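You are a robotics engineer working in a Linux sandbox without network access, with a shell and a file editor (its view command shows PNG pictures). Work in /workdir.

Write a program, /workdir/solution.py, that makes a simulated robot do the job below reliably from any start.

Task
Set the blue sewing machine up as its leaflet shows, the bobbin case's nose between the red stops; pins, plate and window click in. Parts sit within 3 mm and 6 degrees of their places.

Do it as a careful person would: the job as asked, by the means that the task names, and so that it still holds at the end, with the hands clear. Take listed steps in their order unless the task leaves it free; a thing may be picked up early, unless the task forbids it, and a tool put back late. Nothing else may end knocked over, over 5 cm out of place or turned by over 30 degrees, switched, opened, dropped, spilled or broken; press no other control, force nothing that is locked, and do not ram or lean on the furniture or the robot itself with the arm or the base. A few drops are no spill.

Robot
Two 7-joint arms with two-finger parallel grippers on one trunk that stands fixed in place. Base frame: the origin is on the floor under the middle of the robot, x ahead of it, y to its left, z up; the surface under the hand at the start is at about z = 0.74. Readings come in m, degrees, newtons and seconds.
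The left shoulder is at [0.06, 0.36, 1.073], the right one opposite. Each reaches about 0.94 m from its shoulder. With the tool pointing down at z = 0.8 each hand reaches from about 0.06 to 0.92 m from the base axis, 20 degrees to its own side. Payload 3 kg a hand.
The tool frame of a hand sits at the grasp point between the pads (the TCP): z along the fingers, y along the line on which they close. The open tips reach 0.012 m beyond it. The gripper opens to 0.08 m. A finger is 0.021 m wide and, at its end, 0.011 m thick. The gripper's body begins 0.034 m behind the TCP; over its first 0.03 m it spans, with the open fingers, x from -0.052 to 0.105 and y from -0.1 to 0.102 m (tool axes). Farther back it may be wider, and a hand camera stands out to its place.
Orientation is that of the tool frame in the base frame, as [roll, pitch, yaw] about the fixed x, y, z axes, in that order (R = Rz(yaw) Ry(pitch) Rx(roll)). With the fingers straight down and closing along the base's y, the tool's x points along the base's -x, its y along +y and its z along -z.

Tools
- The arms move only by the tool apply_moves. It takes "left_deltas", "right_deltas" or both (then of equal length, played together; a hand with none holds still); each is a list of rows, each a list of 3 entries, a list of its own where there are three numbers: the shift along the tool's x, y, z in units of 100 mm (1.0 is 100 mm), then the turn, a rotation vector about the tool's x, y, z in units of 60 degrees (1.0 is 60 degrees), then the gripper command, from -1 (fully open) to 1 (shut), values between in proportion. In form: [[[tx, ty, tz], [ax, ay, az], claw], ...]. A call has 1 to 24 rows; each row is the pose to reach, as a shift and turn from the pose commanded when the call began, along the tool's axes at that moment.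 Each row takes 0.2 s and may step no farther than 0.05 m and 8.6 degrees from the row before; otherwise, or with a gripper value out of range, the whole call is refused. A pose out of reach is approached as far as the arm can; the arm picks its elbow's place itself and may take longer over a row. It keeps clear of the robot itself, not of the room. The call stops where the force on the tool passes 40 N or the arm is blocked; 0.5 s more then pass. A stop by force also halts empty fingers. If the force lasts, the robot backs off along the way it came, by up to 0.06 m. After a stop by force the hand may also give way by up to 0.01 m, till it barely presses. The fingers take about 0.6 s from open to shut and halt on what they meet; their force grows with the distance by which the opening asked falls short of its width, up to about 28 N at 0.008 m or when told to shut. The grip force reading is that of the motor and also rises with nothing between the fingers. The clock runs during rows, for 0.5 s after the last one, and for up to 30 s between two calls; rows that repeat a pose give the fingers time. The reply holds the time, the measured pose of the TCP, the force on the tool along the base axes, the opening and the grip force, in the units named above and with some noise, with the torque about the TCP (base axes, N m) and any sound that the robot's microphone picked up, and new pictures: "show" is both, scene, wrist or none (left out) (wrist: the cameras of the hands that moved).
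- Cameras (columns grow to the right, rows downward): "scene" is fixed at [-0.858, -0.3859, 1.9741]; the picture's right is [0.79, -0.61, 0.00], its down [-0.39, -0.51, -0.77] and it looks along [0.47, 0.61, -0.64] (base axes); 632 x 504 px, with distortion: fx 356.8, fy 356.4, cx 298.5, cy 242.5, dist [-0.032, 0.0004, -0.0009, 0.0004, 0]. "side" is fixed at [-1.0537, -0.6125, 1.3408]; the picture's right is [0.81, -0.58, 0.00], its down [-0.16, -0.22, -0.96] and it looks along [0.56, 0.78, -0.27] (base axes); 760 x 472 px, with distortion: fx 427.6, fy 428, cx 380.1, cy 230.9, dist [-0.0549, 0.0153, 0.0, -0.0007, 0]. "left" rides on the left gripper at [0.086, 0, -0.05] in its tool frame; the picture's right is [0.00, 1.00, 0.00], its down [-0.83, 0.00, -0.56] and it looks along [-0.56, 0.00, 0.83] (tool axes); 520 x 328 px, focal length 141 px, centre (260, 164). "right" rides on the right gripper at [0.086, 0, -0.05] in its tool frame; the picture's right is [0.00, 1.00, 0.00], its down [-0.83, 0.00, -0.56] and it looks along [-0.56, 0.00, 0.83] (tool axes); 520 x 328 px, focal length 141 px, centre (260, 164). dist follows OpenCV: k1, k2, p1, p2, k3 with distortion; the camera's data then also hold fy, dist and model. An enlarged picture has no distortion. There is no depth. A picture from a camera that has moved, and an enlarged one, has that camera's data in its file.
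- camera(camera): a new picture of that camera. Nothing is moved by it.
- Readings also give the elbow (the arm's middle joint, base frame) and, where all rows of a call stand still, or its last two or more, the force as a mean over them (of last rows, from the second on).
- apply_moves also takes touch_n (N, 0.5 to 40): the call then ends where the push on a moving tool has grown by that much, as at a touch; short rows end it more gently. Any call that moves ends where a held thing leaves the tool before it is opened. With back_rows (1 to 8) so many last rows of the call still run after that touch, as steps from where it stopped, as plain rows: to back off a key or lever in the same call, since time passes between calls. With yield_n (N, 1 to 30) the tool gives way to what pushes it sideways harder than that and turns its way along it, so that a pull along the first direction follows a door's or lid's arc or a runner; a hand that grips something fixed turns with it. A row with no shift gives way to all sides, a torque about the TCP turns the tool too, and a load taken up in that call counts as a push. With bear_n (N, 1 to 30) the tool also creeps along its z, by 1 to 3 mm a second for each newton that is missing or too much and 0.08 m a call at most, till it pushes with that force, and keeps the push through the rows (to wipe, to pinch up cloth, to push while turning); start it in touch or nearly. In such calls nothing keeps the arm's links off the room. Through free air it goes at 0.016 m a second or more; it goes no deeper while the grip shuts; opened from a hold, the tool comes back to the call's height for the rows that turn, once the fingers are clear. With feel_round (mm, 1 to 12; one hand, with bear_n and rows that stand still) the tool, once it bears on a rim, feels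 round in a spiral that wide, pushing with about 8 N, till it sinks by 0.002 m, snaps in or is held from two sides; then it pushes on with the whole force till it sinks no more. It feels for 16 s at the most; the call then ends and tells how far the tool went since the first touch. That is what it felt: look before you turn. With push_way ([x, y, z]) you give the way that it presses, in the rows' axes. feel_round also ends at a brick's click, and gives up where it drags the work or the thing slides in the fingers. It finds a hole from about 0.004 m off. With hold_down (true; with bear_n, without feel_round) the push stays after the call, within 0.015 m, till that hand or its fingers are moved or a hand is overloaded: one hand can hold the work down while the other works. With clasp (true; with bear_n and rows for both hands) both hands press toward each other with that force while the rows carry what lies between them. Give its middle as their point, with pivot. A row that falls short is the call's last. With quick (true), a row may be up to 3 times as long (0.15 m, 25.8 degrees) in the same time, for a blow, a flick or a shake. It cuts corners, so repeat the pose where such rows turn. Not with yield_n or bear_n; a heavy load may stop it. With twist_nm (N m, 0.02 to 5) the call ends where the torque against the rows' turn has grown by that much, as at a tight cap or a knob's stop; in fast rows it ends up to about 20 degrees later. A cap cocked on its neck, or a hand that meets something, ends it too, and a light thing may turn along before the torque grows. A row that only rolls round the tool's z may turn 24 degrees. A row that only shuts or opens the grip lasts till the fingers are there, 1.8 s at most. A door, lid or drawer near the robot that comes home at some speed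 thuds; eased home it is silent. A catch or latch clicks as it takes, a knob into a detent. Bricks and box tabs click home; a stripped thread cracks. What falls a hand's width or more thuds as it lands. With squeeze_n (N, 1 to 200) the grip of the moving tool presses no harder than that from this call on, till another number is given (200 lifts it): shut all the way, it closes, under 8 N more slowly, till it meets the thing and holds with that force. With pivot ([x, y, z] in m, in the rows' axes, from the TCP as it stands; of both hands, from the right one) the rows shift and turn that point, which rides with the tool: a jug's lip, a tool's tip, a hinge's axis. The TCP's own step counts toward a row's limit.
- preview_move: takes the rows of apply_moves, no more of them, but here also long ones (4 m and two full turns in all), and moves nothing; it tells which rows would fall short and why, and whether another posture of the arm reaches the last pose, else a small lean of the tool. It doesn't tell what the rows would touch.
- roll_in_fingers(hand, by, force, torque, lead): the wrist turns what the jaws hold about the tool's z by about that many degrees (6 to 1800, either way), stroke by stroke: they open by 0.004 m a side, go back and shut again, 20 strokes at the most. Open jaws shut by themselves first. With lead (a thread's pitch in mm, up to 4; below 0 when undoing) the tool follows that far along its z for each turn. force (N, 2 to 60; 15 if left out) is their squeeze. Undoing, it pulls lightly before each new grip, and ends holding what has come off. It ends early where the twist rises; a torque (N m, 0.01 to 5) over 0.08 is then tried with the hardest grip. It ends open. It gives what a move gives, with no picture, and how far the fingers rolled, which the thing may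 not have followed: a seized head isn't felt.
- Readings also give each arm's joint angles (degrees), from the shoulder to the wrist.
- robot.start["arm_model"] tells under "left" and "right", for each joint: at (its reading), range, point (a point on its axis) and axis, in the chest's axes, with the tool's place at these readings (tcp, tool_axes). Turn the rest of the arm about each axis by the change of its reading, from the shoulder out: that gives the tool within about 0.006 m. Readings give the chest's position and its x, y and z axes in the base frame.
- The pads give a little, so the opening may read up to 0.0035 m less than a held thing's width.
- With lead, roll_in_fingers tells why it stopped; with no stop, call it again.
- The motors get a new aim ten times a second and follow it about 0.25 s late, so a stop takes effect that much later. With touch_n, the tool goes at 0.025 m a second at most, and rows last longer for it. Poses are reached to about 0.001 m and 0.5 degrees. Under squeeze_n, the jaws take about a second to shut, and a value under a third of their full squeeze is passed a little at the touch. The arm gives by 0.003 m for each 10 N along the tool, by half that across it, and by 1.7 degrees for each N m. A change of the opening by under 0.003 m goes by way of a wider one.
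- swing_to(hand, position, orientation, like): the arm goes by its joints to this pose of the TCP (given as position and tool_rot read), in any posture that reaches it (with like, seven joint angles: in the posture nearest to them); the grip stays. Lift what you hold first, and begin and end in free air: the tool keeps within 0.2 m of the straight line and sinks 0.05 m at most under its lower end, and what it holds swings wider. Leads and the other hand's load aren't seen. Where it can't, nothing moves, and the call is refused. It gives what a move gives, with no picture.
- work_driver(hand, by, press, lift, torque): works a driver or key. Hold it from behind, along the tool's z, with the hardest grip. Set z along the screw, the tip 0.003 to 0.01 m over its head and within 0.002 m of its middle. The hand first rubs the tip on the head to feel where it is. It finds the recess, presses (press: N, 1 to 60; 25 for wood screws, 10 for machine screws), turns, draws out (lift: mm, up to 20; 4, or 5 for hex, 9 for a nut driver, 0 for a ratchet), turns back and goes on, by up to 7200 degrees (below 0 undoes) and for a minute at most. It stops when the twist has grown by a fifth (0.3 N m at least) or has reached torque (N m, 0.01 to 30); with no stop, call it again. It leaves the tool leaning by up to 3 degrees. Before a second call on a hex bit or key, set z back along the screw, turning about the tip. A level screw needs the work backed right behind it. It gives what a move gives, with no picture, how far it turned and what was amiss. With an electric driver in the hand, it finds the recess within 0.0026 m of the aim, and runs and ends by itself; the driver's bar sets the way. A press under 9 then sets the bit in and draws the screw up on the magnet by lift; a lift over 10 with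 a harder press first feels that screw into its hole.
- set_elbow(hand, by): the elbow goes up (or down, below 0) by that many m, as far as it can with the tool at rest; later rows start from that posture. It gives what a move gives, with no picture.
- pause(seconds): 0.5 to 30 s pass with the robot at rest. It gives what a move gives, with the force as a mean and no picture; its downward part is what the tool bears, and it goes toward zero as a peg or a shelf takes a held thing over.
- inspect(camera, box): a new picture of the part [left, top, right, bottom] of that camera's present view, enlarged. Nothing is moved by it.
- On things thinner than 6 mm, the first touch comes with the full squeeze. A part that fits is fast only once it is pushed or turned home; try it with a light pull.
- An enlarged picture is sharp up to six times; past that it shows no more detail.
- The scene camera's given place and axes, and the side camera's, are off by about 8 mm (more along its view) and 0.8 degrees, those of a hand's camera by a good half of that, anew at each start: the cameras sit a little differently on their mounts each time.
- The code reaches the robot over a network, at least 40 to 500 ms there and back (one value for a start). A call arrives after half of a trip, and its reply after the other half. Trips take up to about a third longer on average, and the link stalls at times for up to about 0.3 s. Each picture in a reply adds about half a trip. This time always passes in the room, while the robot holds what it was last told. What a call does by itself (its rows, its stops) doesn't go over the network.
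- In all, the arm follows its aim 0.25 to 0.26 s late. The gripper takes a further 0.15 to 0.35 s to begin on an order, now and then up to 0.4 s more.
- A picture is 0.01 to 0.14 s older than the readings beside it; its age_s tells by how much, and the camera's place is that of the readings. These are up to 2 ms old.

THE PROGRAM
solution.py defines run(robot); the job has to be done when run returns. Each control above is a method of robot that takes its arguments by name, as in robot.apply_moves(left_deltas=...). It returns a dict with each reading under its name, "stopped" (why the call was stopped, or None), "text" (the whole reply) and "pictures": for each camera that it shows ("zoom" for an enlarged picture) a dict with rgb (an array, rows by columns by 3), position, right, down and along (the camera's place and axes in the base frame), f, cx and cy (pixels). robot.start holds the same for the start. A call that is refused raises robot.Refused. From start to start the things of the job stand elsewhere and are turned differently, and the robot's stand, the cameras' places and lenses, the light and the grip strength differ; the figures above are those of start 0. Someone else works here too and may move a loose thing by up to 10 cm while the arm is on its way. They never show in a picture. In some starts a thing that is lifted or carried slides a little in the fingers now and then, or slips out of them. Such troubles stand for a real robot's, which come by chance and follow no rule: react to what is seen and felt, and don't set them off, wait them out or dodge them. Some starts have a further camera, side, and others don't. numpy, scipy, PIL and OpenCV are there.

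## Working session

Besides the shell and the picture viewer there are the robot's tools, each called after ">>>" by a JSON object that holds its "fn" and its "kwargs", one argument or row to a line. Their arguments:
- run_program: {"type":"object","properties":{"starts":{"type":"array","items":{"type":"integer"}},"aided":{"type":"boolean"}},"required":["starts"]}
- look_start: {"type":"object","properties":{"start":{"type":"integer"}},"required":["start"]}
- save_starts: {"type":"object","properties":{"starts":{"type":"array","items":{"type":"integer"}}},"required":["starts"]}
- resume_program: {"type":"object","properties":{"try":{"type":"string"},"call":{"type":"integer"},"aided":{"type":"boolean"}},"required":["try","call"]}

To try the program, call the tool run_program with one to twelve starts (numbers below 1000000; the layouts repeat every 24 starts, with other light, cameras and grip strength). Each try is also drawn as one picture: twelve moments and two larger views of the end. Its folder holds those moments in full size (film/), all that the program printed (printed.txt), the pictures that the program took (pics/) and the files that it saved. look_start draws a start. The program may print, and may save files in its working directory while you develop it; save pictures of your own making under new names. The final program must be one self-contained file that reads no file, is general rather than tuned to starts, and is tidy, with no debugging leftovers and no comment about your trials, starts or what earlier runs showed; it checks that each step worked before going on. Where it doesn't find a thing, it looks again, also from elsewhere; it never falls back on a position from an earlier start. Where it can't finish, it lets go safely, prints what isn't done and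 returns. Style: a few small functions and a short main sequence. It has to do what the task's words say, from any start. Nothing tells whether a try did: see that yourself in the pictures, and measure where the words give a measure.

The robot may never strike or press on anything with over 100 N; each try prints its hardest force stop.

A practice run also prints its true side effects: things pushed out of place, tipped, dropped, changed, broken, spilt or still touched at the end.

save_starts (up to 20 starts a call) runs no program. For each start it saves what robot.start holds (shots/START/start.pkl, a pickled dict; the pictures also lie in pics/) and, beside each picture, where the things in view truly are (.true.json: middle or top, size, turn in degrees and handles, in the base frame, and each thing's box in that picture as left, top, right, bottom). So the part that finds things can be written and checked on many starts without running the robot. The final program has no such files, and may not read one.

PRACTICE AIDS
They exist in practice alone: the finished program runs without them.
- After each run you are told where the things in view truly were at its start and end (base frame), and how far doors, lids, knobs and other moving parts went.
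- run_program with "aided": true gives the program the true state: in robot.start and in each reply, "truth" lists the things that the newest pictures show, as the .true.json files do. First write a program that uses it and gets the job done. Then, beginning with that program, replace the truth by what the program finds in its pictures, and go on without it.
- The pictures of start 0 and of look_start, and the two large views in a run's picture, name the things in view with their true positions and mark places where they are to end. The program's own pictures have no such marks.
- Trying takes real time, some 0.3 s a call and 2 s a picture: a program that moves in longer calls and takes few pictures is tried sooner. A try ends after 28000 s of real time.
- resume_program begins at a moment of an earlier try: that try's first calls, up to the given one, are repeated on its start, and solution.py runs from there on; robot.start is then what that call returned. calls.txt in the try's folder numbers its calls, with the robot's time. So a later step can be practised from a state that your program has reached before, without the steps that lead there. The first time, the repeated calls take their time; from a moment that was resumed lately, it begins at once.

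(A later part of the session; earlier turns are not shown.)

```bash
cd /workdir; cat src/a_geo.py src/b_shapes.py src/c_vision.py
```

```text
"""Sets the blue sewing machine up as its leaflet shows.

Lengths are in mm and angles in degrees; poses are 4 x 4 matrices in the base frame.
The left hand fits the parts of the bed, the right hand those of the top. Everything is found by
matching the outlines of the things' shapes to pictures from the hand cameras.
"""
from contextlib import suppress
from dataclasses import dataclass, field, replace
from functools import cache, cached_property
from itertools import chain, groupby, islice, product

import cv2
import numpy as np
from numpy.linalg import inv, norm
from scipy.ndimage import map_coordinates
from scipy.optimize import differential_evolution, least_squares
from scipy.spatial.transform import Rotation


class Trouble(Exception):
    """A step did not work."""


# ---------------------------------------------------------------- poses and solids

def turn(vector):
    return cv2.Rodrigues(np.radians(np.array(vector, float)))[0]


def frame(xyz=(0, 0, 0), yaw=0, pitch=0, roll=0):
    pose = np.eye(4)
    pose[:3, :3] = turn((0, 0, yaw)) @ turn((0, pitch, 0)) @ turn((roll, 0, 0))
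    pose[:3, 3] = xyz
    return pose


def turn_vector(pose):
    return Rotation.from_matrix(pose[:3, :3]).as_rotvec(degrees=True)


def tool(xyz, yaw=0, tilt=0):
    """Pose of a hand whose fingers point down, tipped forward by tilt and then turned by yaw."""
    return frame(xyz, yaw, -tilt) @ np.diag([-1.0, 1.0, -1.0, 1.0])


def moved(pose, shift, spin=(0, 0, 0)):
    """The pose shifted along, and turned on the spot about, the base axes."""
    result = np.eye(4)
    result[:3, :3], result[:3, 3] = turn(spin) @ pose[:3, :3], pose[:3, 3] + shift
    return result


def raised(pose, height):
    return moved(pose, (0, 0, height))


def at(pose, points):
    return np.asarray(points, float) @ pose[:3, :3].T + pose[:3, 3]


def heading(pose):
    return np.degrees(np.arctan2(pose[1, 0], pose[0, 0]))


def azimuth(vector):
    return np.degrees(np.arctan2(vector[1], vector[0]))


def is_lying(pose):
    return abs(pose[2, 2]) < 0.5


def unit(vectors):
    return vectors / (norm(vectors, axis=-1, keepdims=True) + 1e-9)


def box(x0, x1, y0, y1, z0, z1):
    """A solid is its middle, its half sizes and whether it is round."""
    return (x0 + x1) / 2, (y0 + y1) / 2, (z0 + z1) / 2, (x1 - x0) / 2, (y1 - y0) / 2, (z1 - z0) / 2, 0


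def cylinder(r, z0, z1, x=0, y=0):
    return x, y, (z0 + z1) / 2, r, r, (z1 - z0) / 2, 1


def distance(solids, points):
    """Signed distance of each point from the nearest of the solids."""
    nearest = np.full(points.shape[:-1], np.inf)
    for *middle, a, b, c, is_round in solids:
        x, y, z = np.moveaxis(abs(points - middle), -1, 0)
        gaps = np.array([np.hypot(x, y) - a, z - c] if is_round else [x - a, y - b, z - c])
        nearest = np.minimum(nearest, norm(np.maximum(gaps, 0), axis=0) + np.minimum(gaps.max(0), 0))
    return nearest


def skin(solids, spacing=13):
    """Points spread over the surfaces of the solids."""
    points = [np.empty((0, 3))]
    for *middle, a, b, c, is_round in solids:
        grid = np.array(list(product(*(np.linspace(-1, 1, int(2 * h / spacing) + 2) for h in (a, b, c)))))
        grid = grid[abs(grid).max(1) == 1]
        if is_round:
            grid[:, :2] = unit(grid[:, :2]) * abs(grid[:, :2]).max(1, keepdims=True)
        points.append(middle + grid * (a, b, c))
    return np.vstack(points)


def ring(r, z, x=0, y=0, count=40):
    """An edge is rows of a point and the edge's direction there."""
    angle = np.arange(count) * 2 * np.pi / count
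    cos, sin, zero = np.cos(angle), np.sin(angle), np.zeros(count)
    return np.c_[x + r * cos, y + r * sin, z + zero, -sin, cos, zero]


def line(start, end, count=12):
    way = np.subtract(end, start)
    return np.c_[start + np.linspace(0.12, 0.88, count)[:, None] * way, np.tile(unit(way), (count, 1))]


def rim(x0, x1, y0, y1, z, count=12):
    corners = [(x0, y0, z), (x1, y0, z), (x1, y1, z), (x0, y1, z)]
    return np.vstack([line(corners[i - 1], corners[i], count) for i in range(4)])


# ---------------------------------------------------------------- the things' shapes

@dataclass(eq=False)
class Shape:
    """A thing in its own axes, with the origin under its middle."""
    solids: list
    edges: list = field(default_factory=list)     # edges that show from above
    colours: list = field(default_factory=list)   # (colour, points that have it)
    flanks: list = field(default_factory=list)    # round walls: (radius, height, radius, height)
    period: int = 0                               # the turn after which it looks the same; 0 if round
    level: float = 0                              # how high above the table it is laid out
    pointer: object = None                        # rates a turn by a picture, where the outline tells it poorly
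    lying: tuple = ()                             # fallen over: its axis' height at the foot, its slope, its colour

    @property
    def height(self):
        return max(solid[2] + solid[5] for solid in self.solids)

    @property
    def radius(self):
        return max(max(abs(x) + a, abs(y) + b) for x, y, _, a, b, _, _ in self.solids)

    @cached_property
    def points(self):
        return skin(self.solids)

    @property
    def postures(self):
        """The ways it can rest on a level surface, as poses."""
        fallen = self.lying and [frame((-self.height / 2, 0, self.lying[0]), pitch=90 + self.lying[1])]
        return [np.eye(4), *fallen]

    def middle(self, pose):
        return at(pose, (0, 0, self.height / 2))

    def sole(self, pose):
        """The point of the surface under it."""
        return np.r_[self.middle(pose)[:2], pose[2, 3] - (self.lying[0] if is_lying(pose) else 0)]

    def turned(self, pose, yaw):
        """The pose turned about the vertical through the middle."""
        return frame(self.middle(pose), yaw) @ frame(-self.middle(pose)) @ pose

    def colours_at(self, pose):
        axis = line((0, 0, 0), (0, 0, self.height), 8)[:, :3]
        return [(self.lying[2], axis)] if self.lying and is_lying(pose) else self.colours

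    @cached_property
    def slender_points(self):
        """Points on the parts that could pass between the points of another shape."""
        return skin([solid for solid in self.solids if max(solid[3:5]) < 8], 6)


def dots(r, z, x=0, y=0):
    return ring(r, z, x, y, 8)[:, :3]


def bobbin_shape(core, filling, lying):
    return Shape([cylinder(10.2, 0, 11.7)],
                 [ring(10.15, 11.6), ring(10.15, 0.3), ring(8.6, 11.6, count=20), ring(4.8, 11.6, count=12),
                  ring(3, 11.5, count=12)],
                 [("grey", dots(9.5, 11.7)), (filling, ring(6.8, 11.2, count=17)[:, :3])],
                 [(core, 0.5, core, 11.2)] * 2, lying=(10.2, 0, lying))


def red_nose(view, pose):
    """How well the red mark on the bobbin case's nose lies along the pose's x axis."""
    r, g, _ = view.patch(pose, np.arange(18, 25), np.arange(-2.4, 2.5, 0.2), 11.5)
    return (r - g).mean()


def rib_lines(view, pose):
    """How sharply the faint edges of the window's rib run along the pose's y axis."""
    return (np.diff(view.patch(pose, np.arange(-8, 8, 0.4), np.arange(-9, 10), 6).mean(2)) ** 2).sum()


TABLE, TRAY_LEVEL = 740, 13
TABLE_EDGE = -200     # from the machine's middle
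HOOK = Shape([cylinder(21, 0, 11)], [ring(20.95, 10.7), ring(15.3, 10.4), ring(20.8, 0.2)],
             [("grey", dots(18, 11)), ("grey", dots(5, 3))], [(21, 3, 21, 10)])
CASE = Shape([cylinder(15, 0, 11.5), box(14, 26, -3, 3, 7, 11.5)],
             [ring(14.93, 11.5)[2:-1], ring(10.85, 11.5), ring(14.8, 0.3)],
             [("dim", dots(13, 11.5)), ("red", dots(1, 11.5, 21))], [(15, 3, 15, 11)], 360, pointer=red_nose)
WOUND_BOBBIN, BARE_BOBBIN = bobbin_shape(9.3, "teal", "teal"), bobbin_shape(3.75, "grey", "streak")
PLATE = Shape([box(-26.5, 26.5, -41, 41, 0, 5)],
              [ring(17.66, 4.9), ring(13.85, 2.4), rim(-26.5, 26.5, -41, 41, 4.8)],
              [("grey", dots(22, 5)), ("grey", dots(5, 5, 0, 32)), ("grey", dots(5, 5, 0, -32))],
              period=180, level=TRAY_LEVEL)
WINDOW = Shape([cylinder(17, 0, 2.5), box(-3, 3, -11, 11, 0, 10)],
               [ring(16.93, 2.4), ring(16.93, 0.2)], [("blue", dots(13, 2.5))],
               period=180, level=TRAY_LEVEL, pointer=rib_lines)
ATTACHMENT = Shape([box(-21, 21, -78, 78, 0, 52)], [rim(-21.15, 21.15, -77.9, 77.9, 52, 20)],
                   [("blue", rim(-15, 15, -70, 70, 52, 4)[:, :3])], period=180)
PIN = Shape([cylinder(4.5, 0, 17.3), cylinder(2.85, 0, 94)],
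            [ring(4.3, 17.4, count=24), ring(4.1, 0.7, count=24), ring(1.8, 94.4, count=16)],
            [("grey", dots(0.5, 93))], [(2.85, 15, 2.85, 58), (2.85, 53, 2.85, 98), (4.5, 0, 4.5, 17)],
            lying=(4.9, 1.3, "streak"))
FELT = Shape([cylinder(23, 0, 4)], [ring(22.98, 3.8), ring(22.98, 1), ring(3.72, 3.8, count=24)],
             [("red", dots(19, 4)), ("red", dots(8, 4))], level=TRAY_LEVEL)
SPOOL = Shape([cylinder(14.5, 53.4, 56.2), cylinder(13.4, 0, 56), cylinder(14.5, 0.6, 3)],
              [ring(14.53, 56.2), ring(3.44, 56.2, count=20), ring(14.53, 53.4), ring(14.53, 0.6)],
              [("light", dots(9, 56.2))], [(13.4, 5, 13.4, 50)], lying=(14.5, 0, "yellow"))
CONE = Shape([cylinder(12.5, 0, 95.6), cylinder(14.3, 0, 85), cylinder(17, 0, 44), cylinder(20, 0, 4)],
             [ring(12.5, 95.6), ring(8.34, 95.6), ring(12.5, 85.3, count=24), ring(20, 4, count=24), ring(20, 0)],
             [("yellow", dots(10.4, 95.6))], [(18.9, 8, 14.2, 80)], lying=(19.6, 4, "teal"))
HOLDER = Shape([cylinder(16.6, 0, 3.5), cylinder(7.5, 0, 13)],
               [ring(16.65, 3.5), ring(7.52, 13, count=24), ring(3.84, 13, count=12)],
               [("dim", dots(14, 3.5)), ("dim", dots(5.5, 13))])
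TRAY = Shape([box(-35, 35, -160, 160, 0, 6), *(box(-11, 11, y - 11, y + 11, 0, TRAY_LEVEL) for y in (-115, -45, 10))])
PIN_BLOCK = Shape([box(-22, 22, -50, 50, 0, 22)],
                  [rim(-22, 22, -49.5, 49.5, 21.5), ring(5, 22, 0, 27.5, 12), ring(5, 22, 0, -27.5, 12)],
                  [("wood", rim(-17, 17, -45, 45, 22, 4)[:, :3])], period=180)

# The machine's x axis points to its back and its y axis to its needle end.
WELL, PEGS, WINDER = (-18, 105), (-72.5, 75.3), (39.2, -128)
LEFT_HOLE, RIGHT_HOLE = (52, 20), (52, -60)
BASE_TOP, WELL_FLOOR, LEDGE, BED_TOP, MACHINE_TOP = 18.3, 47.4, 67.3, 72, 240
MACHINE_SOLIDS = [
    box(-97, 97, -166, 166, 0, BASE_TOP), box(-97, 97, -166, -9, 0, BED_TOP),              # base
    box(-50, -45, -9, 160, 0, BED_TOP), box(9, 75, -9, 160, 0, BED_TOP),                   # bed around the well
    box(-50, 9, -9, 63.4, 0, BED_TOP), box(-50, 9, 146.6, 160, 0, BED_TOP),
    box(-50, 9, 60, 67, 0, LEDGE), box(-50, 9, 143, 150, 0, LEDGE),
    box(15, 85, -162, -45, 0, 230), box(15, 85, 78, 163, 125, 230),                        # pillar, head
    box(14, 86, -165, 167, 190, MACHINE_TOP), box(16, 50, 94, 114, 70, 125),               # arm, needle
    box(-12, 15, -140, -84, 107, 163), box(10, 90, -190, -160, 145, 225),                  # dial, handwheel
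    box(4, 15, 102, 108, 195, 215), cylinder(6, 230, 254, 45, 105),                        # thread guides
    cylinder(3, 230, 258, *WINDER), cylinder(5, 230, 253, 38, -147)]                       # winder, its stop
MACHINE = Shape(MACHINE_SOLIDS,
                [rim(14, 86, -165, 167, MACHINE_TOP - 1, 16), rim(-45, 9, 63.4, 146.6, BED_TOP, 6),
                 line((-50, -9, BED_TOP), (-50, 160, BED_TOP)), line((-50, -9, BED_TOP), (15, -9, BED_TOP), 6),
                 line((-97, -166, BED_TOP), (-97, -9, BED_TOP)), line((-97, -9, BASE_TOP), (-97, 166, BASE_TOP))],
                [("blue", rim(-85, -30, -150, -25, BED_TOP, 4)[:, :3]), ("dark", dots(12, BED_TOP, *WELL)),
                 ("blue", line((-85, 0, BASE_TOP), (-85, 160, BASE_TOP))[:, :3]),
                 ("light", rim(-40, 0, 5, 50, BED_TOP, 3)[:, :3])], period=360)
MACHINE_HOLES = Shape(MACHINE_SOLIDS, [ring(4.79, MACHINE_TOP, *LEFT_HOLE), ring(4.79, MACHINE_TOP, *RIGHT_HOLE)],
                      period=360)
# The machine with its narrow ledges, which look like fallen pins.
MACHINE_EDGES = MACHINE_SOLIDS + [box(-54, 100, 30, 168, 0, WELL_FLOOR), box(-54, -38, 30, 170, 0, BED_TOP + 8)]
# Where the parts and the leaflet may stand before they have been seen.
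UNKNOWN = Shape([box(-200, 280, 170, 650, 0, 102), box(260, 380, 150, 640, 0, 270)])
LEAFLET = Shape([box(0, 100, -210, 210, 0, 300)],
                [line((0, -260, 0), (0, 260, 0), 50), *(line((0, y, 0), (0, y, 70), 20) for y in (-210, 210))],
                [("light", line((0, -200, 12), (0, 0, 12))[:, :3])], period=360)
LEAFLET_LEAN = 30

# The hand in the tool's axes: its body with the camera, and the body's bulges as their middles and radii.
BODY = [box(-32, 32, -103, 101, -110, -34), box(-52.5, -33, -19, 19, -85, -44), box(72, 108, -20, 20, -88, -52)]
BULGES = np.array([(0, 54, -79, 54.5), (0, 26, -97, 55), (0, -3, -115, 56), (0, -24, -113, 55), (0, -53, -84, 53),
                   (0, 0, -165, 46)])


def fingers(opening):
    """Points on the two tapering fingers."""
    return np.array([(x, side * (opening / 2 + share * min(26, 18.3 - 0.32 * z)), z) for x, side, share, z
                     in product((-10.5, 0, 10.5), (-1, 1), (0, 0.5, 1), (12, 7, 2, -4, -14, -24, -34))])


@dataclass
class Hold:
    """How a thing is held. A way to do so is a yaw, a tilt and an offset of the hand."""
    width: float
    height: float                 # of the fingers' lowest corner above the thing's bottom
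    tilts: tuple                  # the best first; below 0 the camera is on the upper side
    yaws: tuple = tuple(range(0, 360, 15))
    offsets: tuple = ((0, 0, 0),)     # of the tips: beyond and beside the thing's middle, and above that height
    gap: float = 5                # between each open finger and the thing
    edge: float = 6               # how far toward the tips' lower edge a tilted hand holds it
    roll: float = 0               # how far the line on which the fingers close is from level
    rise: float = 50              # from how high the hand comes straight down

    def grip(self, yaw, tilt, offset=(0, 0, 0)):
        """The thing's pose in the tool's axes."""
        edge = self.edge * np.clip(tilt / 24, -1, 1)
        height = self.height + (10.5 - abs(edge)) * abs(np.sin(np.radians(tilt)))
        place = (offset[0] if tilt >= 0 else -offset[0], offset[1], offset[2] + height)
        return inv(frame(yaw=yaw) @ frame(place, roll=self.roll) @ tool(0, 0, tilt) @ frame((-edge, 0, -12)))

    def slanted(self, top, yaws, tilt, roll):
        """A hold near the thing's top: one finger tip is on its wall, the other pad on its upper edge."""
        sin, cos = abs(np.sin(np.radians(roll))), np.cos(np.radians(roll))
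        depth = (min(top - self.height, 14 if self.width < 10 else 8) + self.width * sin) / cos
        width = self.width * cos + depth * sin
        shift = 4 * (tilt / 90) ** 2, np.sign(roll) * (width * cos - self.width) / 2, 0
        return replace(self, width=width, height=top - depth + width * sin / 2, tilts=(tilt,), yaws=yaws, roll=roll,
                       offsets=(tuple(np.add(self.offsets[0], shift)),), rise=depth + 14)


@dataclass(eq=False)
class Thing:
    name: str
    shape: Shape
    pose: np.ndarray = None       # None while its place is not known
    seat: np.ndarray = None       # the pose in which it is to end
    misses: int = 0               # how often the fingers failed to get it

    @property
    def middle(self):
        return self.shape.middle(self.pose)

    def distance(self, points):
        return distance(self.shape.solids, at(inv(self.pose), points))


# ---------------------------------------------------------------- vision

CAMERA = frame((86, 0, -50), 90, 0, -34.25)     # in the tool's axes


class View:
    """A picture from a hand at that pose. mount is the camera's shift and turn from its stated place."""

    def __init__(self, picture, hand, mount):
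        self.hand = hand
        self.focal, self.middle = picture["f"], np.array([picture["cx"], picture["cy"]]) - 0.5
        self.rgb = cv2.GaussianBlur(picture["rgb"].astype(np.float32), (0, 0), 0.8)
        self.size = np.array(self.rgb.shape[1::-1])
        self.remount(mount)

    def remount(self, mount):
        self.pose = self.hand @ CAMERA @ moved(np.eye(4), mount[:3], mount[3:])
        self.eye = self.pose[:3, 3]

    def project(self, points):
        seen = (points - self.eye) @ self.pose[:3, :3]
        return self.middle + self.focal * seen[..., :2] / np.maximum(seen[..., 2:], 1)

    def scale(self, point):
        """Pixels per mm at a point."""
        return self.focal / max((point - self.eye) @ self.pose[:3, 2], 20)

    def inside(self, pixels):
        return ((pixels > 2) & (pixels < self.size - 3)).all(-1)

    def read(self, image, points, shifts):
        """The image's value at each of the points after each of the shifts; zero outside the picture."""
        start, shifts = np.float32((points - self.eye) @ self.pose[:3, :3]), np.float32(shifts @ self.pose[:3, :3])
        zoom = self.focal / np.maximum(start[:, 2] + shifts[:, 2:], 1)
        column, row = (np.clip((start[:, k] + shifts[:, k, None]) * zoom + float(self.middle[k] + 1.5),
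                               0, int(self.size[k] + 1)).astype(np.int32) for k in (0, 1))
        return np.pad(image, 1)[row, column]

    def patch(self, pose, xs, ys, z):
        """The logarithms of red, green and blue on a level grid in the pose's axes."""
        pixels = self.project(at(pose, [[(x, y, z) for y in ys] for x in xs]))
        return self.shades(pixels)

    def shades(self, pixels):
        rows_columns = [pixels[..., 1], pixels[..., 0]]
        return np.log([12 + map_coordinates(self.rgb[..., k], rows_columns, order=1, mode="nearest") for k in range(3)])

    def normals(self, points, directions):
        along = unit(self.project(points + 0.1 * directions) - self.project(points))
        return along[..., ::-1] * (1, -1)

    @cached_property
    def colours(self):
        """Masks of the pixels of each colour, taking the greyest part of the picture for white balance."""
        logs = np.log(self.rgb + 6)
        sample = logs[::4, ::4].reshape(-1, 3)
        grey = sample[(np.ptp(sample, axis=1) < 0.25) & (sample[:, 1] > 3.7)]
        r, g, b = np.moveaxis(logs - (np.median(grey, 0) if len(grey) > 50 else 4.7), -1, 0)
        plain = (abs(r - g) < 0.2) & (abs(b - g) < 0.2)
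        return {"red": r - g > 0.6, "teal": g - r > 0.14, "yellow": g - b > 0.6, "blue": b - r > 0.17,
                "wood": (r - g > 0.15) & (r - g < 0.6) & (g - b > 0.2), "dark": (g < -0.35) & (r - g < 0.4),
                "dim": (g < 0) & (r - g < 0.4), "grey": plain & (g > -0.75), "light": plain & (g > -0.25),
                "streak": plain & (cv2.morphologyEx(b, cv2.MORPH_TOPHAT, np.ones((21, 21))) > 0.15)}

    def grain(self, blur):
        """Direction of the edges as a complex image of doubled angles, near 1 in size on any clear edge."""
        logs = cv2.GaussianBlur(np.log(self.rgb + 12), (0, 0), 0.6 * blur)
        slope = ((cv2.Sobel(logs, -1, 1, 0) + 1j * cv2.Sobel(logs, -1, 0, 1)) ** 2).sum(2)
        return slope / (abs(slope) + 12 * np.median(abs(slope)) + 1e-6)

    def edges_near(self, points, directions, reach):
        """The strongest edge within reach of each point: its pixel, its normal and whether there is one."""
        pixels, normals = self.project(points), self.normals(points, directions)
        span = max(2.0, reach * self.scale(points.mean(0)))
        steps = np.arange(-span - 1, span + 1.01, 0.5)
        across = pixels[:, None] + steps[:, None] * normals[:, None]
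        strip = across + np.multiply.outer((-1.5, 0, 1.5), normals[:, None, ::-1] * (1, -1))
        shades = self.shades(strip).mean(1)
        slope = norm(shades[..., 2:] - shades[..., :-2], axis=0)
        peak = np.clip(slope.argmax(1), 1, slope.shape[1] - 2)
        before, top, after = (slope[np.arange(len(points)), peak + k] for k in (-1, 0, 1))
        offset = steps[peak + 1] + 0.25 * np.clip((before - after) / (before - 2 * top + after - 1e-9), -2, 2)
        found = (top > 0.03) & (top >= before) & (top >= after) & self.inside(pixels)
        return pixels + offset[:, None] * normals, normals, found


def unhidden(points, eye, things):
    """Which of the points no thing hides from the eye."""
    rays = points[:, None] + np.geomspace(1.5, 200, 30)[:, None] * unit(eye - points)[:, None]
    rays = np.where((norm(rays - points[:, None], axis=2) < norm(eye - points, axis=1)[:, None])[..., None], rays, eye)
    return np.all([thing.distance(rays).min(1) > -0.4 for thing in things], axis=0)


def outline(view, shape, pose, others=()):
    """The edges of a shape at that pose that the view shows, in the shape's own axes."""
    x, y, z = at(inv(pose), view.eye)
    rims, walls = np.vstack(shape.edges), []
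    rims = rims[abs((unit((x, y, z) - rims[:, :3]) * rims[:, 3:]).sum(1)) < 0.8]      # not where they are seen end on
    for (r0, z0, r1, z1), side in product(shape.flanks, (-1, 1)):
        angle = np.arctan2(y, x) + side * np.arccos(min(1, r0 / np.hypot(x, y)))
        out = np.array([np.cos(angle), np.sin(angle)])
        length = (z1 - z0) * max(0, np.hypot(x, y) - r0) / norm((x, y, z - (z0 + z1) / 2))
        walls.append(line((*r0 * out, z0), (*r1 * out, z1), int(min(length / 1.2, 30))))
    edges = np.vstack([rims, *walls])
    points, is_open = at(pose, edges[:, :3]), (np.arange(len(edges)) >= len(rims)) & is_lying(pose)
    return edges[(is_open | unhidden(points, view.eye, [Thing("", shape, pose)])) & unhidden(points, view.eye, others)]


def search(view, shape, centre, spans, yaws=(0,), step=1.5, count=3, others=(), axes=np.eye(4)):
    """The best few poses for the shape on a grid of shifts (spans, along the axes) and turns from centre."""
    grid = np.stack(np.meshgrid(*(np.arange(-(s // step), s // step + 1) * step for s in spans)), -1)
    grid = grid.reshape(-1, 3) @ axes[:3, :3].T
    grain = view.grain(max(1.0, 0.6 * step * view.scale(centre[:3, 3])))
    masks = [(view.colours[name], points) for name, points in shape.colours_at(centre)]
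    found = np.empty((0, 5))
    for yaw in yaws:
        pose, shifts, tint = shape.turned(centre, yaw), grid, np.ones(len(grid))
        for mask, points in masks:
            tint = tint * np.minimum(1, 3 * view.read(mask, at(pose, points), shifts).mean(1))
            shifts, tint = shifts[tint > 0.5], tint[tint > 0.5]
        if len(shifts):
            pose, shifts = moved(pose, np.median(shifts, 0)), shifts - np.median(shifts, 0)
            edges = outline(view, shape, pose, others)
            for some, keep in ((edges[::5], 3000), (edges, 300)) if len(edges) else ():
                points = at(pose, some[:, :3])
                normals = view.normals(points, some[:, 3:] @ pose[:3, :3].T) @ (1, -1j)
                score = (view.read(grain, points, shifts) @ normals ** 2).real * tint / len(some)
                best = np.argsort(-score)[:keep]
                shifts, tint, score = shifts[best], tint[best], score[best]
            if len(edges):
                found = np.r_[found, np.c_[score, shape.middle(pose) + shifts, np.full(len(score), yaw)]]
    poses = []
    while len(found) and len(poses) < count:
        _, *place, yaw = found[found[:, 0].argmax()]
        poses.append(moved(shape.turned(centre, yaw), place - shape.middle(centre)))
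        found = found[norm(found[:, 1:4] - place, axis=1) > 4 * step]
    return poses


def match(view, shape, pose, reach, others=()):
    """Ties the shape's outline to the picture's edges. Gives the misfit in mm as a function of the pose."""
    edges = outline(view, shape, pose, others)
    edges = edges[view.inside(view.project(at(pose, edges[:, :3])))]
    if len(edges) < 10:
        return lambda trial: np.full(10, 9.0)
    points = at(pose, edges[:, :3])
    pixels, normals, found = view.edges_near(points, edges[:, 3:] @ pose[:3, :3].T, reach)
    scale = view.scale(points.mean(0))
    return lambda trial: np.where(found, ((view.project(at(trial, edges[:, :3])) - pixels) * normals).sum(1) / scale, 9)


def refine(views, shape, pose, slack, others=(), reaches=(1.5, 0.8, 0.6), axes=None):
    """Fits the pose to the views. slack: how far it may be off along and about the axes (0: held)."""
    axes = frame(shape.middle(pose)) if axes is None else axes
    within = inv(axes) @ pose

    def varied(change):
        change = change * slack
        return axes @ moved(np.eye(4), change[:3], change[3:]) @ within

    change = np.zeros(6)
    for reach in reaches:
        misfits = [match(view, shape, varied(change), reach, others) for view in views]
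        change = least_squares(lambda c: np.concatenate([m(varied(c)) for m in misfits] + [0.3 * c]), change,
                               loss="cauchy", f_scale=0.2, max_nfev=25).x
    return varied(change)


def pointed(view, shape, pose, span):
    """The pose turned by up to span, to where the shape's pointer shows."""
    for span, step in ((span, 3), (3, 0.5)):
        turns = [pose @ frame(yaw=yaw) for yaw in np.arange(-span, span, step)]
        pose = max(turns, key=lambda turned: shape.pointer(view, turned))
    return pose


def align(view, shape, pose, others=(), reaches=(1.5, 0.8, 0.6)):
    """Fits the place and turn of a thing that rests on something level."""
    has_turn = is_lying(pose) or shape.period > 0 and not shape.pointer
    pose = refine([view], shape, pose, (3, 3, 0, 0, 0, 5 * has_turn), others, reaches)
    return pointed(view, shape, pose, shape.period / 2) if shape.pointer else pose


def agreement(view, shape, pose, others=()):
    """How well the picture's edges run along the shape's outline, from 0 to 1."""
    edges = outline(view, shape, pose, others)
    points = at(pose, edges[:, :3])
    normals = view.normals(points, edges[:, 3:] @ pose[:3, :3].T) @ (1, -1j)
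    grain = view.grain(max(1.0, 0.4 * view.scale(pose[:3, 3])))
    count = max(len(edges), 0.45 * len(outline(view, shape, pose)), 15)
    return (view.read(grain, points, np.zeros((1, 3)))[0] @ normals ** 2).real / count


def rating(view, shape, pose, others):
    """The agreement, less a part of what a long straight edge would give a lying thing just as well."""
    along = pose[:3, 2] * shape.height if shape.height > 20 else np.cross(pose[:3, 2], (0, 0, 2 * shape.radius))
    beyond = [agreement(view, shape, moved(pose, way), others) for way in (along, -along) if is_lying(pose)]
    return agreement(view, shape, pose, others) - 0.6 * max([0, *beyond])


def fit_mount(views, shape, pose, span):
    """The camera mount and the shape's pose (known within span) that best explain all views, and how many do."""
    matches = []
    for view in views:
        for guess in search(view, shape, pose, (span, span, 0), range(-5, 6) if shape.period else (0,), count=1):
            guess = refine([view], shape, guess, (9, 9, 9, 0, 0, 3))
            if agreement(view, shape, guess) > 0.65:
                matches.append((view, match(view, shape, guess, 0.6)))

    def misfit(x):
        for view in views:
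            view.remount(x[:6])
        return np.concatenate([m(moved(pose, (*x[6:8], 0), (0, 0, x[8]))) for _, m in matches]
                              + [x[:6] / (8, 8, 8, 1, 1, 1)])

    x = np.zeros(9)
    for scale in (2, 0.2):
        x = least_squares(misfit, x, loss="cauchy", f_scale=scale).x
    print("  mount", len(matches), "of", len(views), np.median(abs(misfit(x)))) #D
    return x[:6], moved(pose, (*x[6:8], 0), (0, 0, x[8])), len(matches)
```

```bash
cd /workdir; cat src/d_arm.py
```

```text
# ---------------------------------------------------------------- an arm

BODY_POINTS = skin(BODY)
REACH = 719     # from the shoulder to the wrist
RESTING_JOINTS = np.array([0, 0, 0, 115, 0, 65, 0])


class Arm:
    def __init__(self, robot, side, things):
        self.robot, self.side, self.things = robot, side, things
        self.sign = 1 if side == "left" else -1
        self.shoulder = 1000 * np.add(robot.start["arm_model"][side]["point"][0], robot.start["chest position"])
        self.focal, self.mount = robot.start["pictures"][side]["f"], np.zeros(6)
        self.held, self.grip = None, None           # the thing in the fingers and its pose in the tool's axes
        self.other, self.clicks = None, 0
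        self.note(robot.start)
        self.opening = 80

    def call(self, control, **arguments):
        try:
            return getattr(self.robot, control)(**arguments)
        except self.robot.Refused as refusal:
            raise Trouble(f"{control} was refused: {refusal}") from refusal

    def note(self, reply):
        roll, pitch, yaw = reply[self.side + "_tool_rot"]
        self.pose = frame(1000 * np.array(reply[self.side + "_position"]), yaw, pitch, roll)
        self.width, self.joints = 1000 * reply[self.side + "_gripper_width"], reply[self.side + "_joint angles"]
        self.torque = np.array(reply[self.side + "_wrist_torque"])
        if self.held:
            self.held.pose = self.pose @ self.grip

    def rows(self, poses):
        rows, spin, claw = [], np.zeros(3), float(np.clip(1 - self.opening / 40, -1, 1))
        for step in inv(self.pose) @ np.array(poses):
            short = turn_vector(step)
            spin = min(short, short - 360 * unit(short), key=lambda way: norm(way - spin))
            rows.append([(step[:3, 3] / 100).tolist(), (spin / 60).tolist(), claw])
        return {self.side + "_deltas": rows}

    def play(self, poses, **options):
        """Runs through the poses. Gives why it stopped, or None."""
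        for first in range(0, len(poses), 24):
            reply = self.call("apply_moves", **self.rows(poses[first:first + 24]), show="none", **options)
            self.note(reply)
            self.clicks += reply["text"].count("snap") - reply["text"].count("pop")
            if self.held and "left the tool" in reply["text"]:
                name, self.held = self.held.name, None
                raise Trouble(f"the {name} slipped out of the fingers")
            if reply["stopped"] or "out of reach" in reply["text"] and norm((self.pose - poses[first:first + 24][-1])[:3, 3]) > 3:
                return reply["stopped"] or "out of reach"

    def split(self, pose):
        """An orientation as the lean of the fingers and a yaw within the range of the last joint."""
        axis = np.cross((0, 0, -1), pose[:3, 2])
        lean = unit(axis) * np.degrees(np.arccos(np.clip(-pose[2, 2], -1, 1)))
        least = azimuth(pose[:3, 3] - self.shoulder) - 180 - 45 * self.sign
        return np.r_[lean, (heading(moved(pose, 0, -lean) @ tool(0)) - least) % 360 + least]

    def between(self, waypoints, step=35, angle=7.5):
        """Poses along straight lines through the waypoints, without the first."""
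        poses = []
        for start, end in zip(waypoints, waypoints[1:]):
            a, b = np.r_[start[:3, 3], self.split(start)], np.r_[end[:3, 3], self.split(end)]
            count = int(np.ceil(max(norm((b - a)[:3]) / step, 1.1 * norm((b - a)[3:]) / angle) - 1e-6))
            poses += [moved(tool(x[:3], x[6]), 0, x[3:6]) for x in np.linspace(a, b, count + 1)[1:]]
        return poses or waypoints[-1:]

    def go(self, *waypoints, step=35, **options):
        poses = self.between([self.pose, *waypoints], step)
        stopped = self.play(poses + poses[-1:], **options)
        if stopped:
            raise Trouble(f"the {self.side} hand was stopped: {stopped}")

    def settle(self, goal, within=0.35, tries=4):
        """Comes to the goal closely: a dying wiggle frees the joints from their friction."""
        for _ in range(tries):
            if norm((self.pose - goal)[:3, 3]) < within:
                return
            sizes = np.linspace(1, 0, 9) * (-1) ** np.arange(9)
            self.play([moved(goal, s * np.array([1.3, 1.3, 0.6]), s * np.full(3, 0.4)) for s in sizes], touch_n=10)

    def touch(self, goal, force, step=1.0):
        """Moves slowly toward the goal. Tells whether it met that force on the way."""
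        return self.play(self.between([self.pose, goal], step), touch_n=force) is not None

    def feel_round(self, width, force):
        """Bears down and feels round in a spiral until the held thing sinks."""
        self.play([self.pose] * 3, bear_n=force, feel_round=width, push_way=(-self.pose[2, :3]).tolist())

    def drag(self, shift):
        """Goes by the shift while bearing down lightly, and lifts off. Gives how far it got."""
        start = self.pose
        poses = self.between([start, moved(start, shift)], max(4, norm(shift) / 20))
        self.play(poses, bear_n=3, touch_n=12, push_way=(-start[2, :3]).tolist())
        self.go(raised(self.pose, 25))
        return (self.pose - start)[:3, 3] * (1, 1, 0)

    def back_off(self):
        """Feels its way out of a tight place: upward, or else by the roomiest way that has not proved blocked."""
        shifts = [(0, 0, 20)] + [(x, y, z) for x, y, z in product((-9, 0, 9), (-9, 0, 9), (0, 6)) if x or y]
        for _ in range(8):
            if (gap := self.clearance(self.pose)) >= 6:
                return
            gaps = {shift: self.clearance(moved(self.pose, shift)) for shift in shifts}
            shift = (0, 0, 20) if gaps.get((0, 0, 20), -99) > gap - 1 else max(gaps, key=gaps.get)
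            if self.touch(moved(self.pose, shift), 8, 4):
                shifts.remove(shift)

    def set_opening(self, opening):
        self.opening = opening
        return self.play([self.pose] * 2)

    def wrist(self, pose):
        hub = at(pose, (0, 0, -207))
        back = self.shoulder - hub
        return hub, hub + 88 * unit(back - pose[:3, 2] * (back @ pose[:3, 2]))

    def spare_reach(self, pose):
        """How far the arm is from being stretched, or from the end of its wrist's joints."""
        wrist = self.wrist(pose)[1] - self.shoulder
        length, level = norm(wrist), norm(wrist[:2])
        if length > REACH:
            return REACH - length
        slope = np.degrees(np.arctan2(-wrist[2], level) + np.arccos((length ** 2 + 47600) / (786 * length))) + 12
        forward = np.degrees(np.arctan2(pose[:2, 2] @ wrist[:2] / level, -pose[2, 2]))
        spin = self.sign * (self.split(pose)[3] - np.degrees(np.arctan2(wrist[1], wrist[0])))
        return min(REACH - length, 3 * (122.5 - slope - forward), 2 * (112 - spin), 2 * (spin + 202))

    def clearance(self, pose, opening=None, ignore=(), load=None):
        """The least distance of hand, forearm and load (a thing and its grip) from everything else."""
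        held, grip = load or (self.held, self.grip)
        hub, wrist = self.wrist(pose)
        joints = [hub] + [wrist + d * unit(self.shoulder - wrist + (0, 0, 120)) for d in range(0, 161, 40)]
        points = np.vstack([joints, at(pose, BULGES[:, :3]), at(pose, BODY_POINTS)])
        radii = np.r_[56, np.full(len(joints) - 1, 68), BULGES[:, 3], np.zeros(len(BODY_POINTS))]
        least = (points[:, 2] - radii).min() - TABLE
        tips = fingers(self.width if opening is None else opening)
        points = np.vstack([points, at(pose, tips)] + ([at(pose @ grip, held.shape.points)] if held else []))
        radii = np.pad(radii, (0, len(points) - len(radii)))
        for thing in self.things:
            if thing.pose is not None and thing is not held and thing not in ignore:
                if thing.distance(pose[:3, 3]) < 330:
                    slender = at(inv(pose) @ thing.pose, thing.shape.slender_points)
                    least = min(least, (thing.distance(points) - radii).min(), distance(BODY, slender).min(initial=99))
        return least

    def way_out(self, pose):
        """Short steps that lead from a tight place into the open."""
        def margin(step):
            return min(self.clearance(step), self.spare_reach(step)) + step[2, 3] / 50

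        path = [pose]
        while len(path) < 16 and margin(path[-1]) < 50 + pose[2, 3] / 50:
            length = np.clip(2 * self.clearance(path[-1]), 15, 35)
            shifts = length * unit(np.array(list(product((-1, -0.3, 0, 0.3, 1), (-1, 0, 1), (0, 1)))))
            step = max((moved(path[-1], shift) for shift in shifts if shift.any()), key=margin)
            path.append(max((moved(step, 0, spin) for spin in [(0, 0, 0), *np.eye(3) * 3, *np.eye(3) * -3]), key=margin))
        return path[1:]

    def routes(self, goal, is_tight):
        """Ways to the goal: straight, or across at some height, nearer to the robot at either end if need be."""
        def exits(pose, way_out, height):
            level = raised(pose, TABLE + height - pose[2, 3])
            yield from ([], [level])
            for back in np.outer((70, 110, 160), unit((self.shoulder - pose[:3, 3]) * (1, 1, 0))):
                yield from ([moved(pose, back), moved(level, back)], [moved(level, back)])
            if way_out:
                yield from (way_out + rest for rest in exits(way_out[-1], [], height))

        ends = [(pose, self.way_out(pose) if is_tight else []) for pose in (self.pose, goal)]
        return sorted(([*start, *end[::-1], goal] for height in (70, 100, 130, 170, 220, 300, 380, 440)
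                       for start, end in product(*(exits(*end, height) for end in ends))), key=self.cost)

    def cost(self, route):
        """A route's length. With a load, it counts the more the higher it runs and the nearer to the table's edge."""
        corners = np.array([pose[:3, 3] for pose in (self.pose, *route)])
        x, _, z = np.linspace(corners[:-1], corners[1:], 7).T
        danger = 0
        if self.held:
            danger = (z - TABLE) / 60 * (1 + (85 / np.maximum(x - self.things[0].pose[0, 3] - TABLE_EDGE, 10)) ** 2)
        return (norm(np.diff(corners, axis=0), axis=1)[:, None] * (1 + danger * np.ones(7))).mean(1).sum() + len(route)

    def clear_routes(self, goal):
        """The routes that keep their distance from everything, the generous ones first."""
        ends, gaps, verdicts = [(pose[:3, 3], self.clearance(pose)) for pose in (self.pose, goal)], {}, {}

        def has_room(pose, most, widening):
            if (key := pose.round(3).tobytes()) not in gaps:
                gaps[key] = self.clearance(pose) if self.spare_reach(pose) > 0 else -99
            return gaps[key] > min([most] + [gap - 2 + widening * norm(pose[:3, 3] - end) for end, gap in ends])

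        def is_clear(start, end, margins):
            if (key := (start.tobytes(), end.tobytes(), margins)) not in verdicts:
                poses = self.between([start, end], 20, 12)
                verdicts[key] = all(has_room(pose, *margins) for pose in poses[::-4] + poses)
            return verdicts[key]

        routes = cache(lambda is_tight: self.routes(goal, is_tight))
        tries = ((20, 0.1), False), ((8, 0), False), ((8, 0), True), ((2.5, 0), False), ((2.5, 0), True)
        for margins, is_tight in tries if ends[1][1] > 0 and self.spare_reach(goal) > 0 else ():
            for route in routes(is_tight):
                if all(is_clear(start, end, margins) for start, end in zip([self.pose] + route, route)):
                    yield route

    def follow(self, route):
        """Goes along the route, the slower the nearer it comes to anything, and by feel where it is very near."""
        poses = [self.pose] + self.between([self.pose, *route])
        gaps = [self.clearance(pose) for pose in poses]
        legs = [(min(gaps[i:i + 2]), poses[i:i + 2]) for i in range(len(poses) - 1)]
        for is_tight, some in groupby(legs, key=lambda leg: leg[0] < 6):
            steps = [pose for gap, leg in some for pose in self.between(leg, max(12, 1.5 * gap))]
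            self.go(*steps, **({"touch_n": 15} if is_tight else {}))

    def travel(self, goal, then=(), untwist=True):
        """Goes to the goal by a clear way, if there is one and the arm can go on to the later poses."""
        route = None
        for route in islice(self.clear_routes(goal), 0, 17, 8):
            rows = self.between([self.pose, *route, *then], 400, 45)
            if "short" not in self.call("preview_move", **self.rows(rows[:24]))["text"]:
                self.follow(route)
                return True
        if route and untwist and self.is_twisted():
            self.park()
            return self.travel(goal, then, False)
        return False

    def reach(self, goal, then=(), untwist=True):
        if not self.travel(goal, then, untwist):
            raise Trouble(f"the {self.side} hand has no clear way to {goal[:3, 3].round()}")

    def is_twisted(self):
        return max(abs(self.joints[2]), abs(self.joints[4])) > 30

    def park(self):
        """Goes to the resting place, where the upper arm stands upright and can be turned back."""
        rest = tool((570, 430 * self.sign, TABLE + 400))
        if norm(self.pose - rest) > 10:
            self.travel(rest, untwist=False) or self.reach(moved(self.pose, (rest - self.pose)[:3, 3]), untwist=False)
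        for share in (1, 0.5, 1, 0.25, 0.5, 1):
            if self.is_twisted() or norm(self.pose - rest) > 10:
                like = self.joints + share * (RESTING_JOINTS - self.joints)
                print("  swing", self.side, share, self.joints) #D
                with suppress(Trouble):
                    self.note(self.call("swing_to", hand=self.side, position=(rest[:3, 3] / 1000).tolist(),
                                        orientation=[180, 0, 180], like=like.tolist()))

    def look(self, point, radius):
        """An enlarged picture of what lies within radius of the point."""
        x, y, depth = at(inv(self.pose @ CAMERA), point) - self.mount[:3]
        scale = self.focal / max(depth, 20)
        middle, half = (260, 164) + scale * np.array([x, y]), max(scale * radius, 20)
        half = np.minimum(np.array([520 / 328, 1]) * half, (260, 164))
        middle = np.clip(middle, half, (520, 328) - half)
        window = [int(round(v)) for v in (*middle - half, *middle + half)]
        return View(self.call("inspect", camera=self.side, box=window)["pictures"]["zoom"], self.pose, self.mount)


def viewpoint(point, away, yaw, tilt, lean):
    """The hand's pose from which its camera sees the point that far away and lean degrees off its axis."""
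    pose = tool((0, 0, 0), yaw, tilt)
    return moved(pose, point - at(pose @ CAMERA @ frame(roll=-lean), (0, 0, away)))
```

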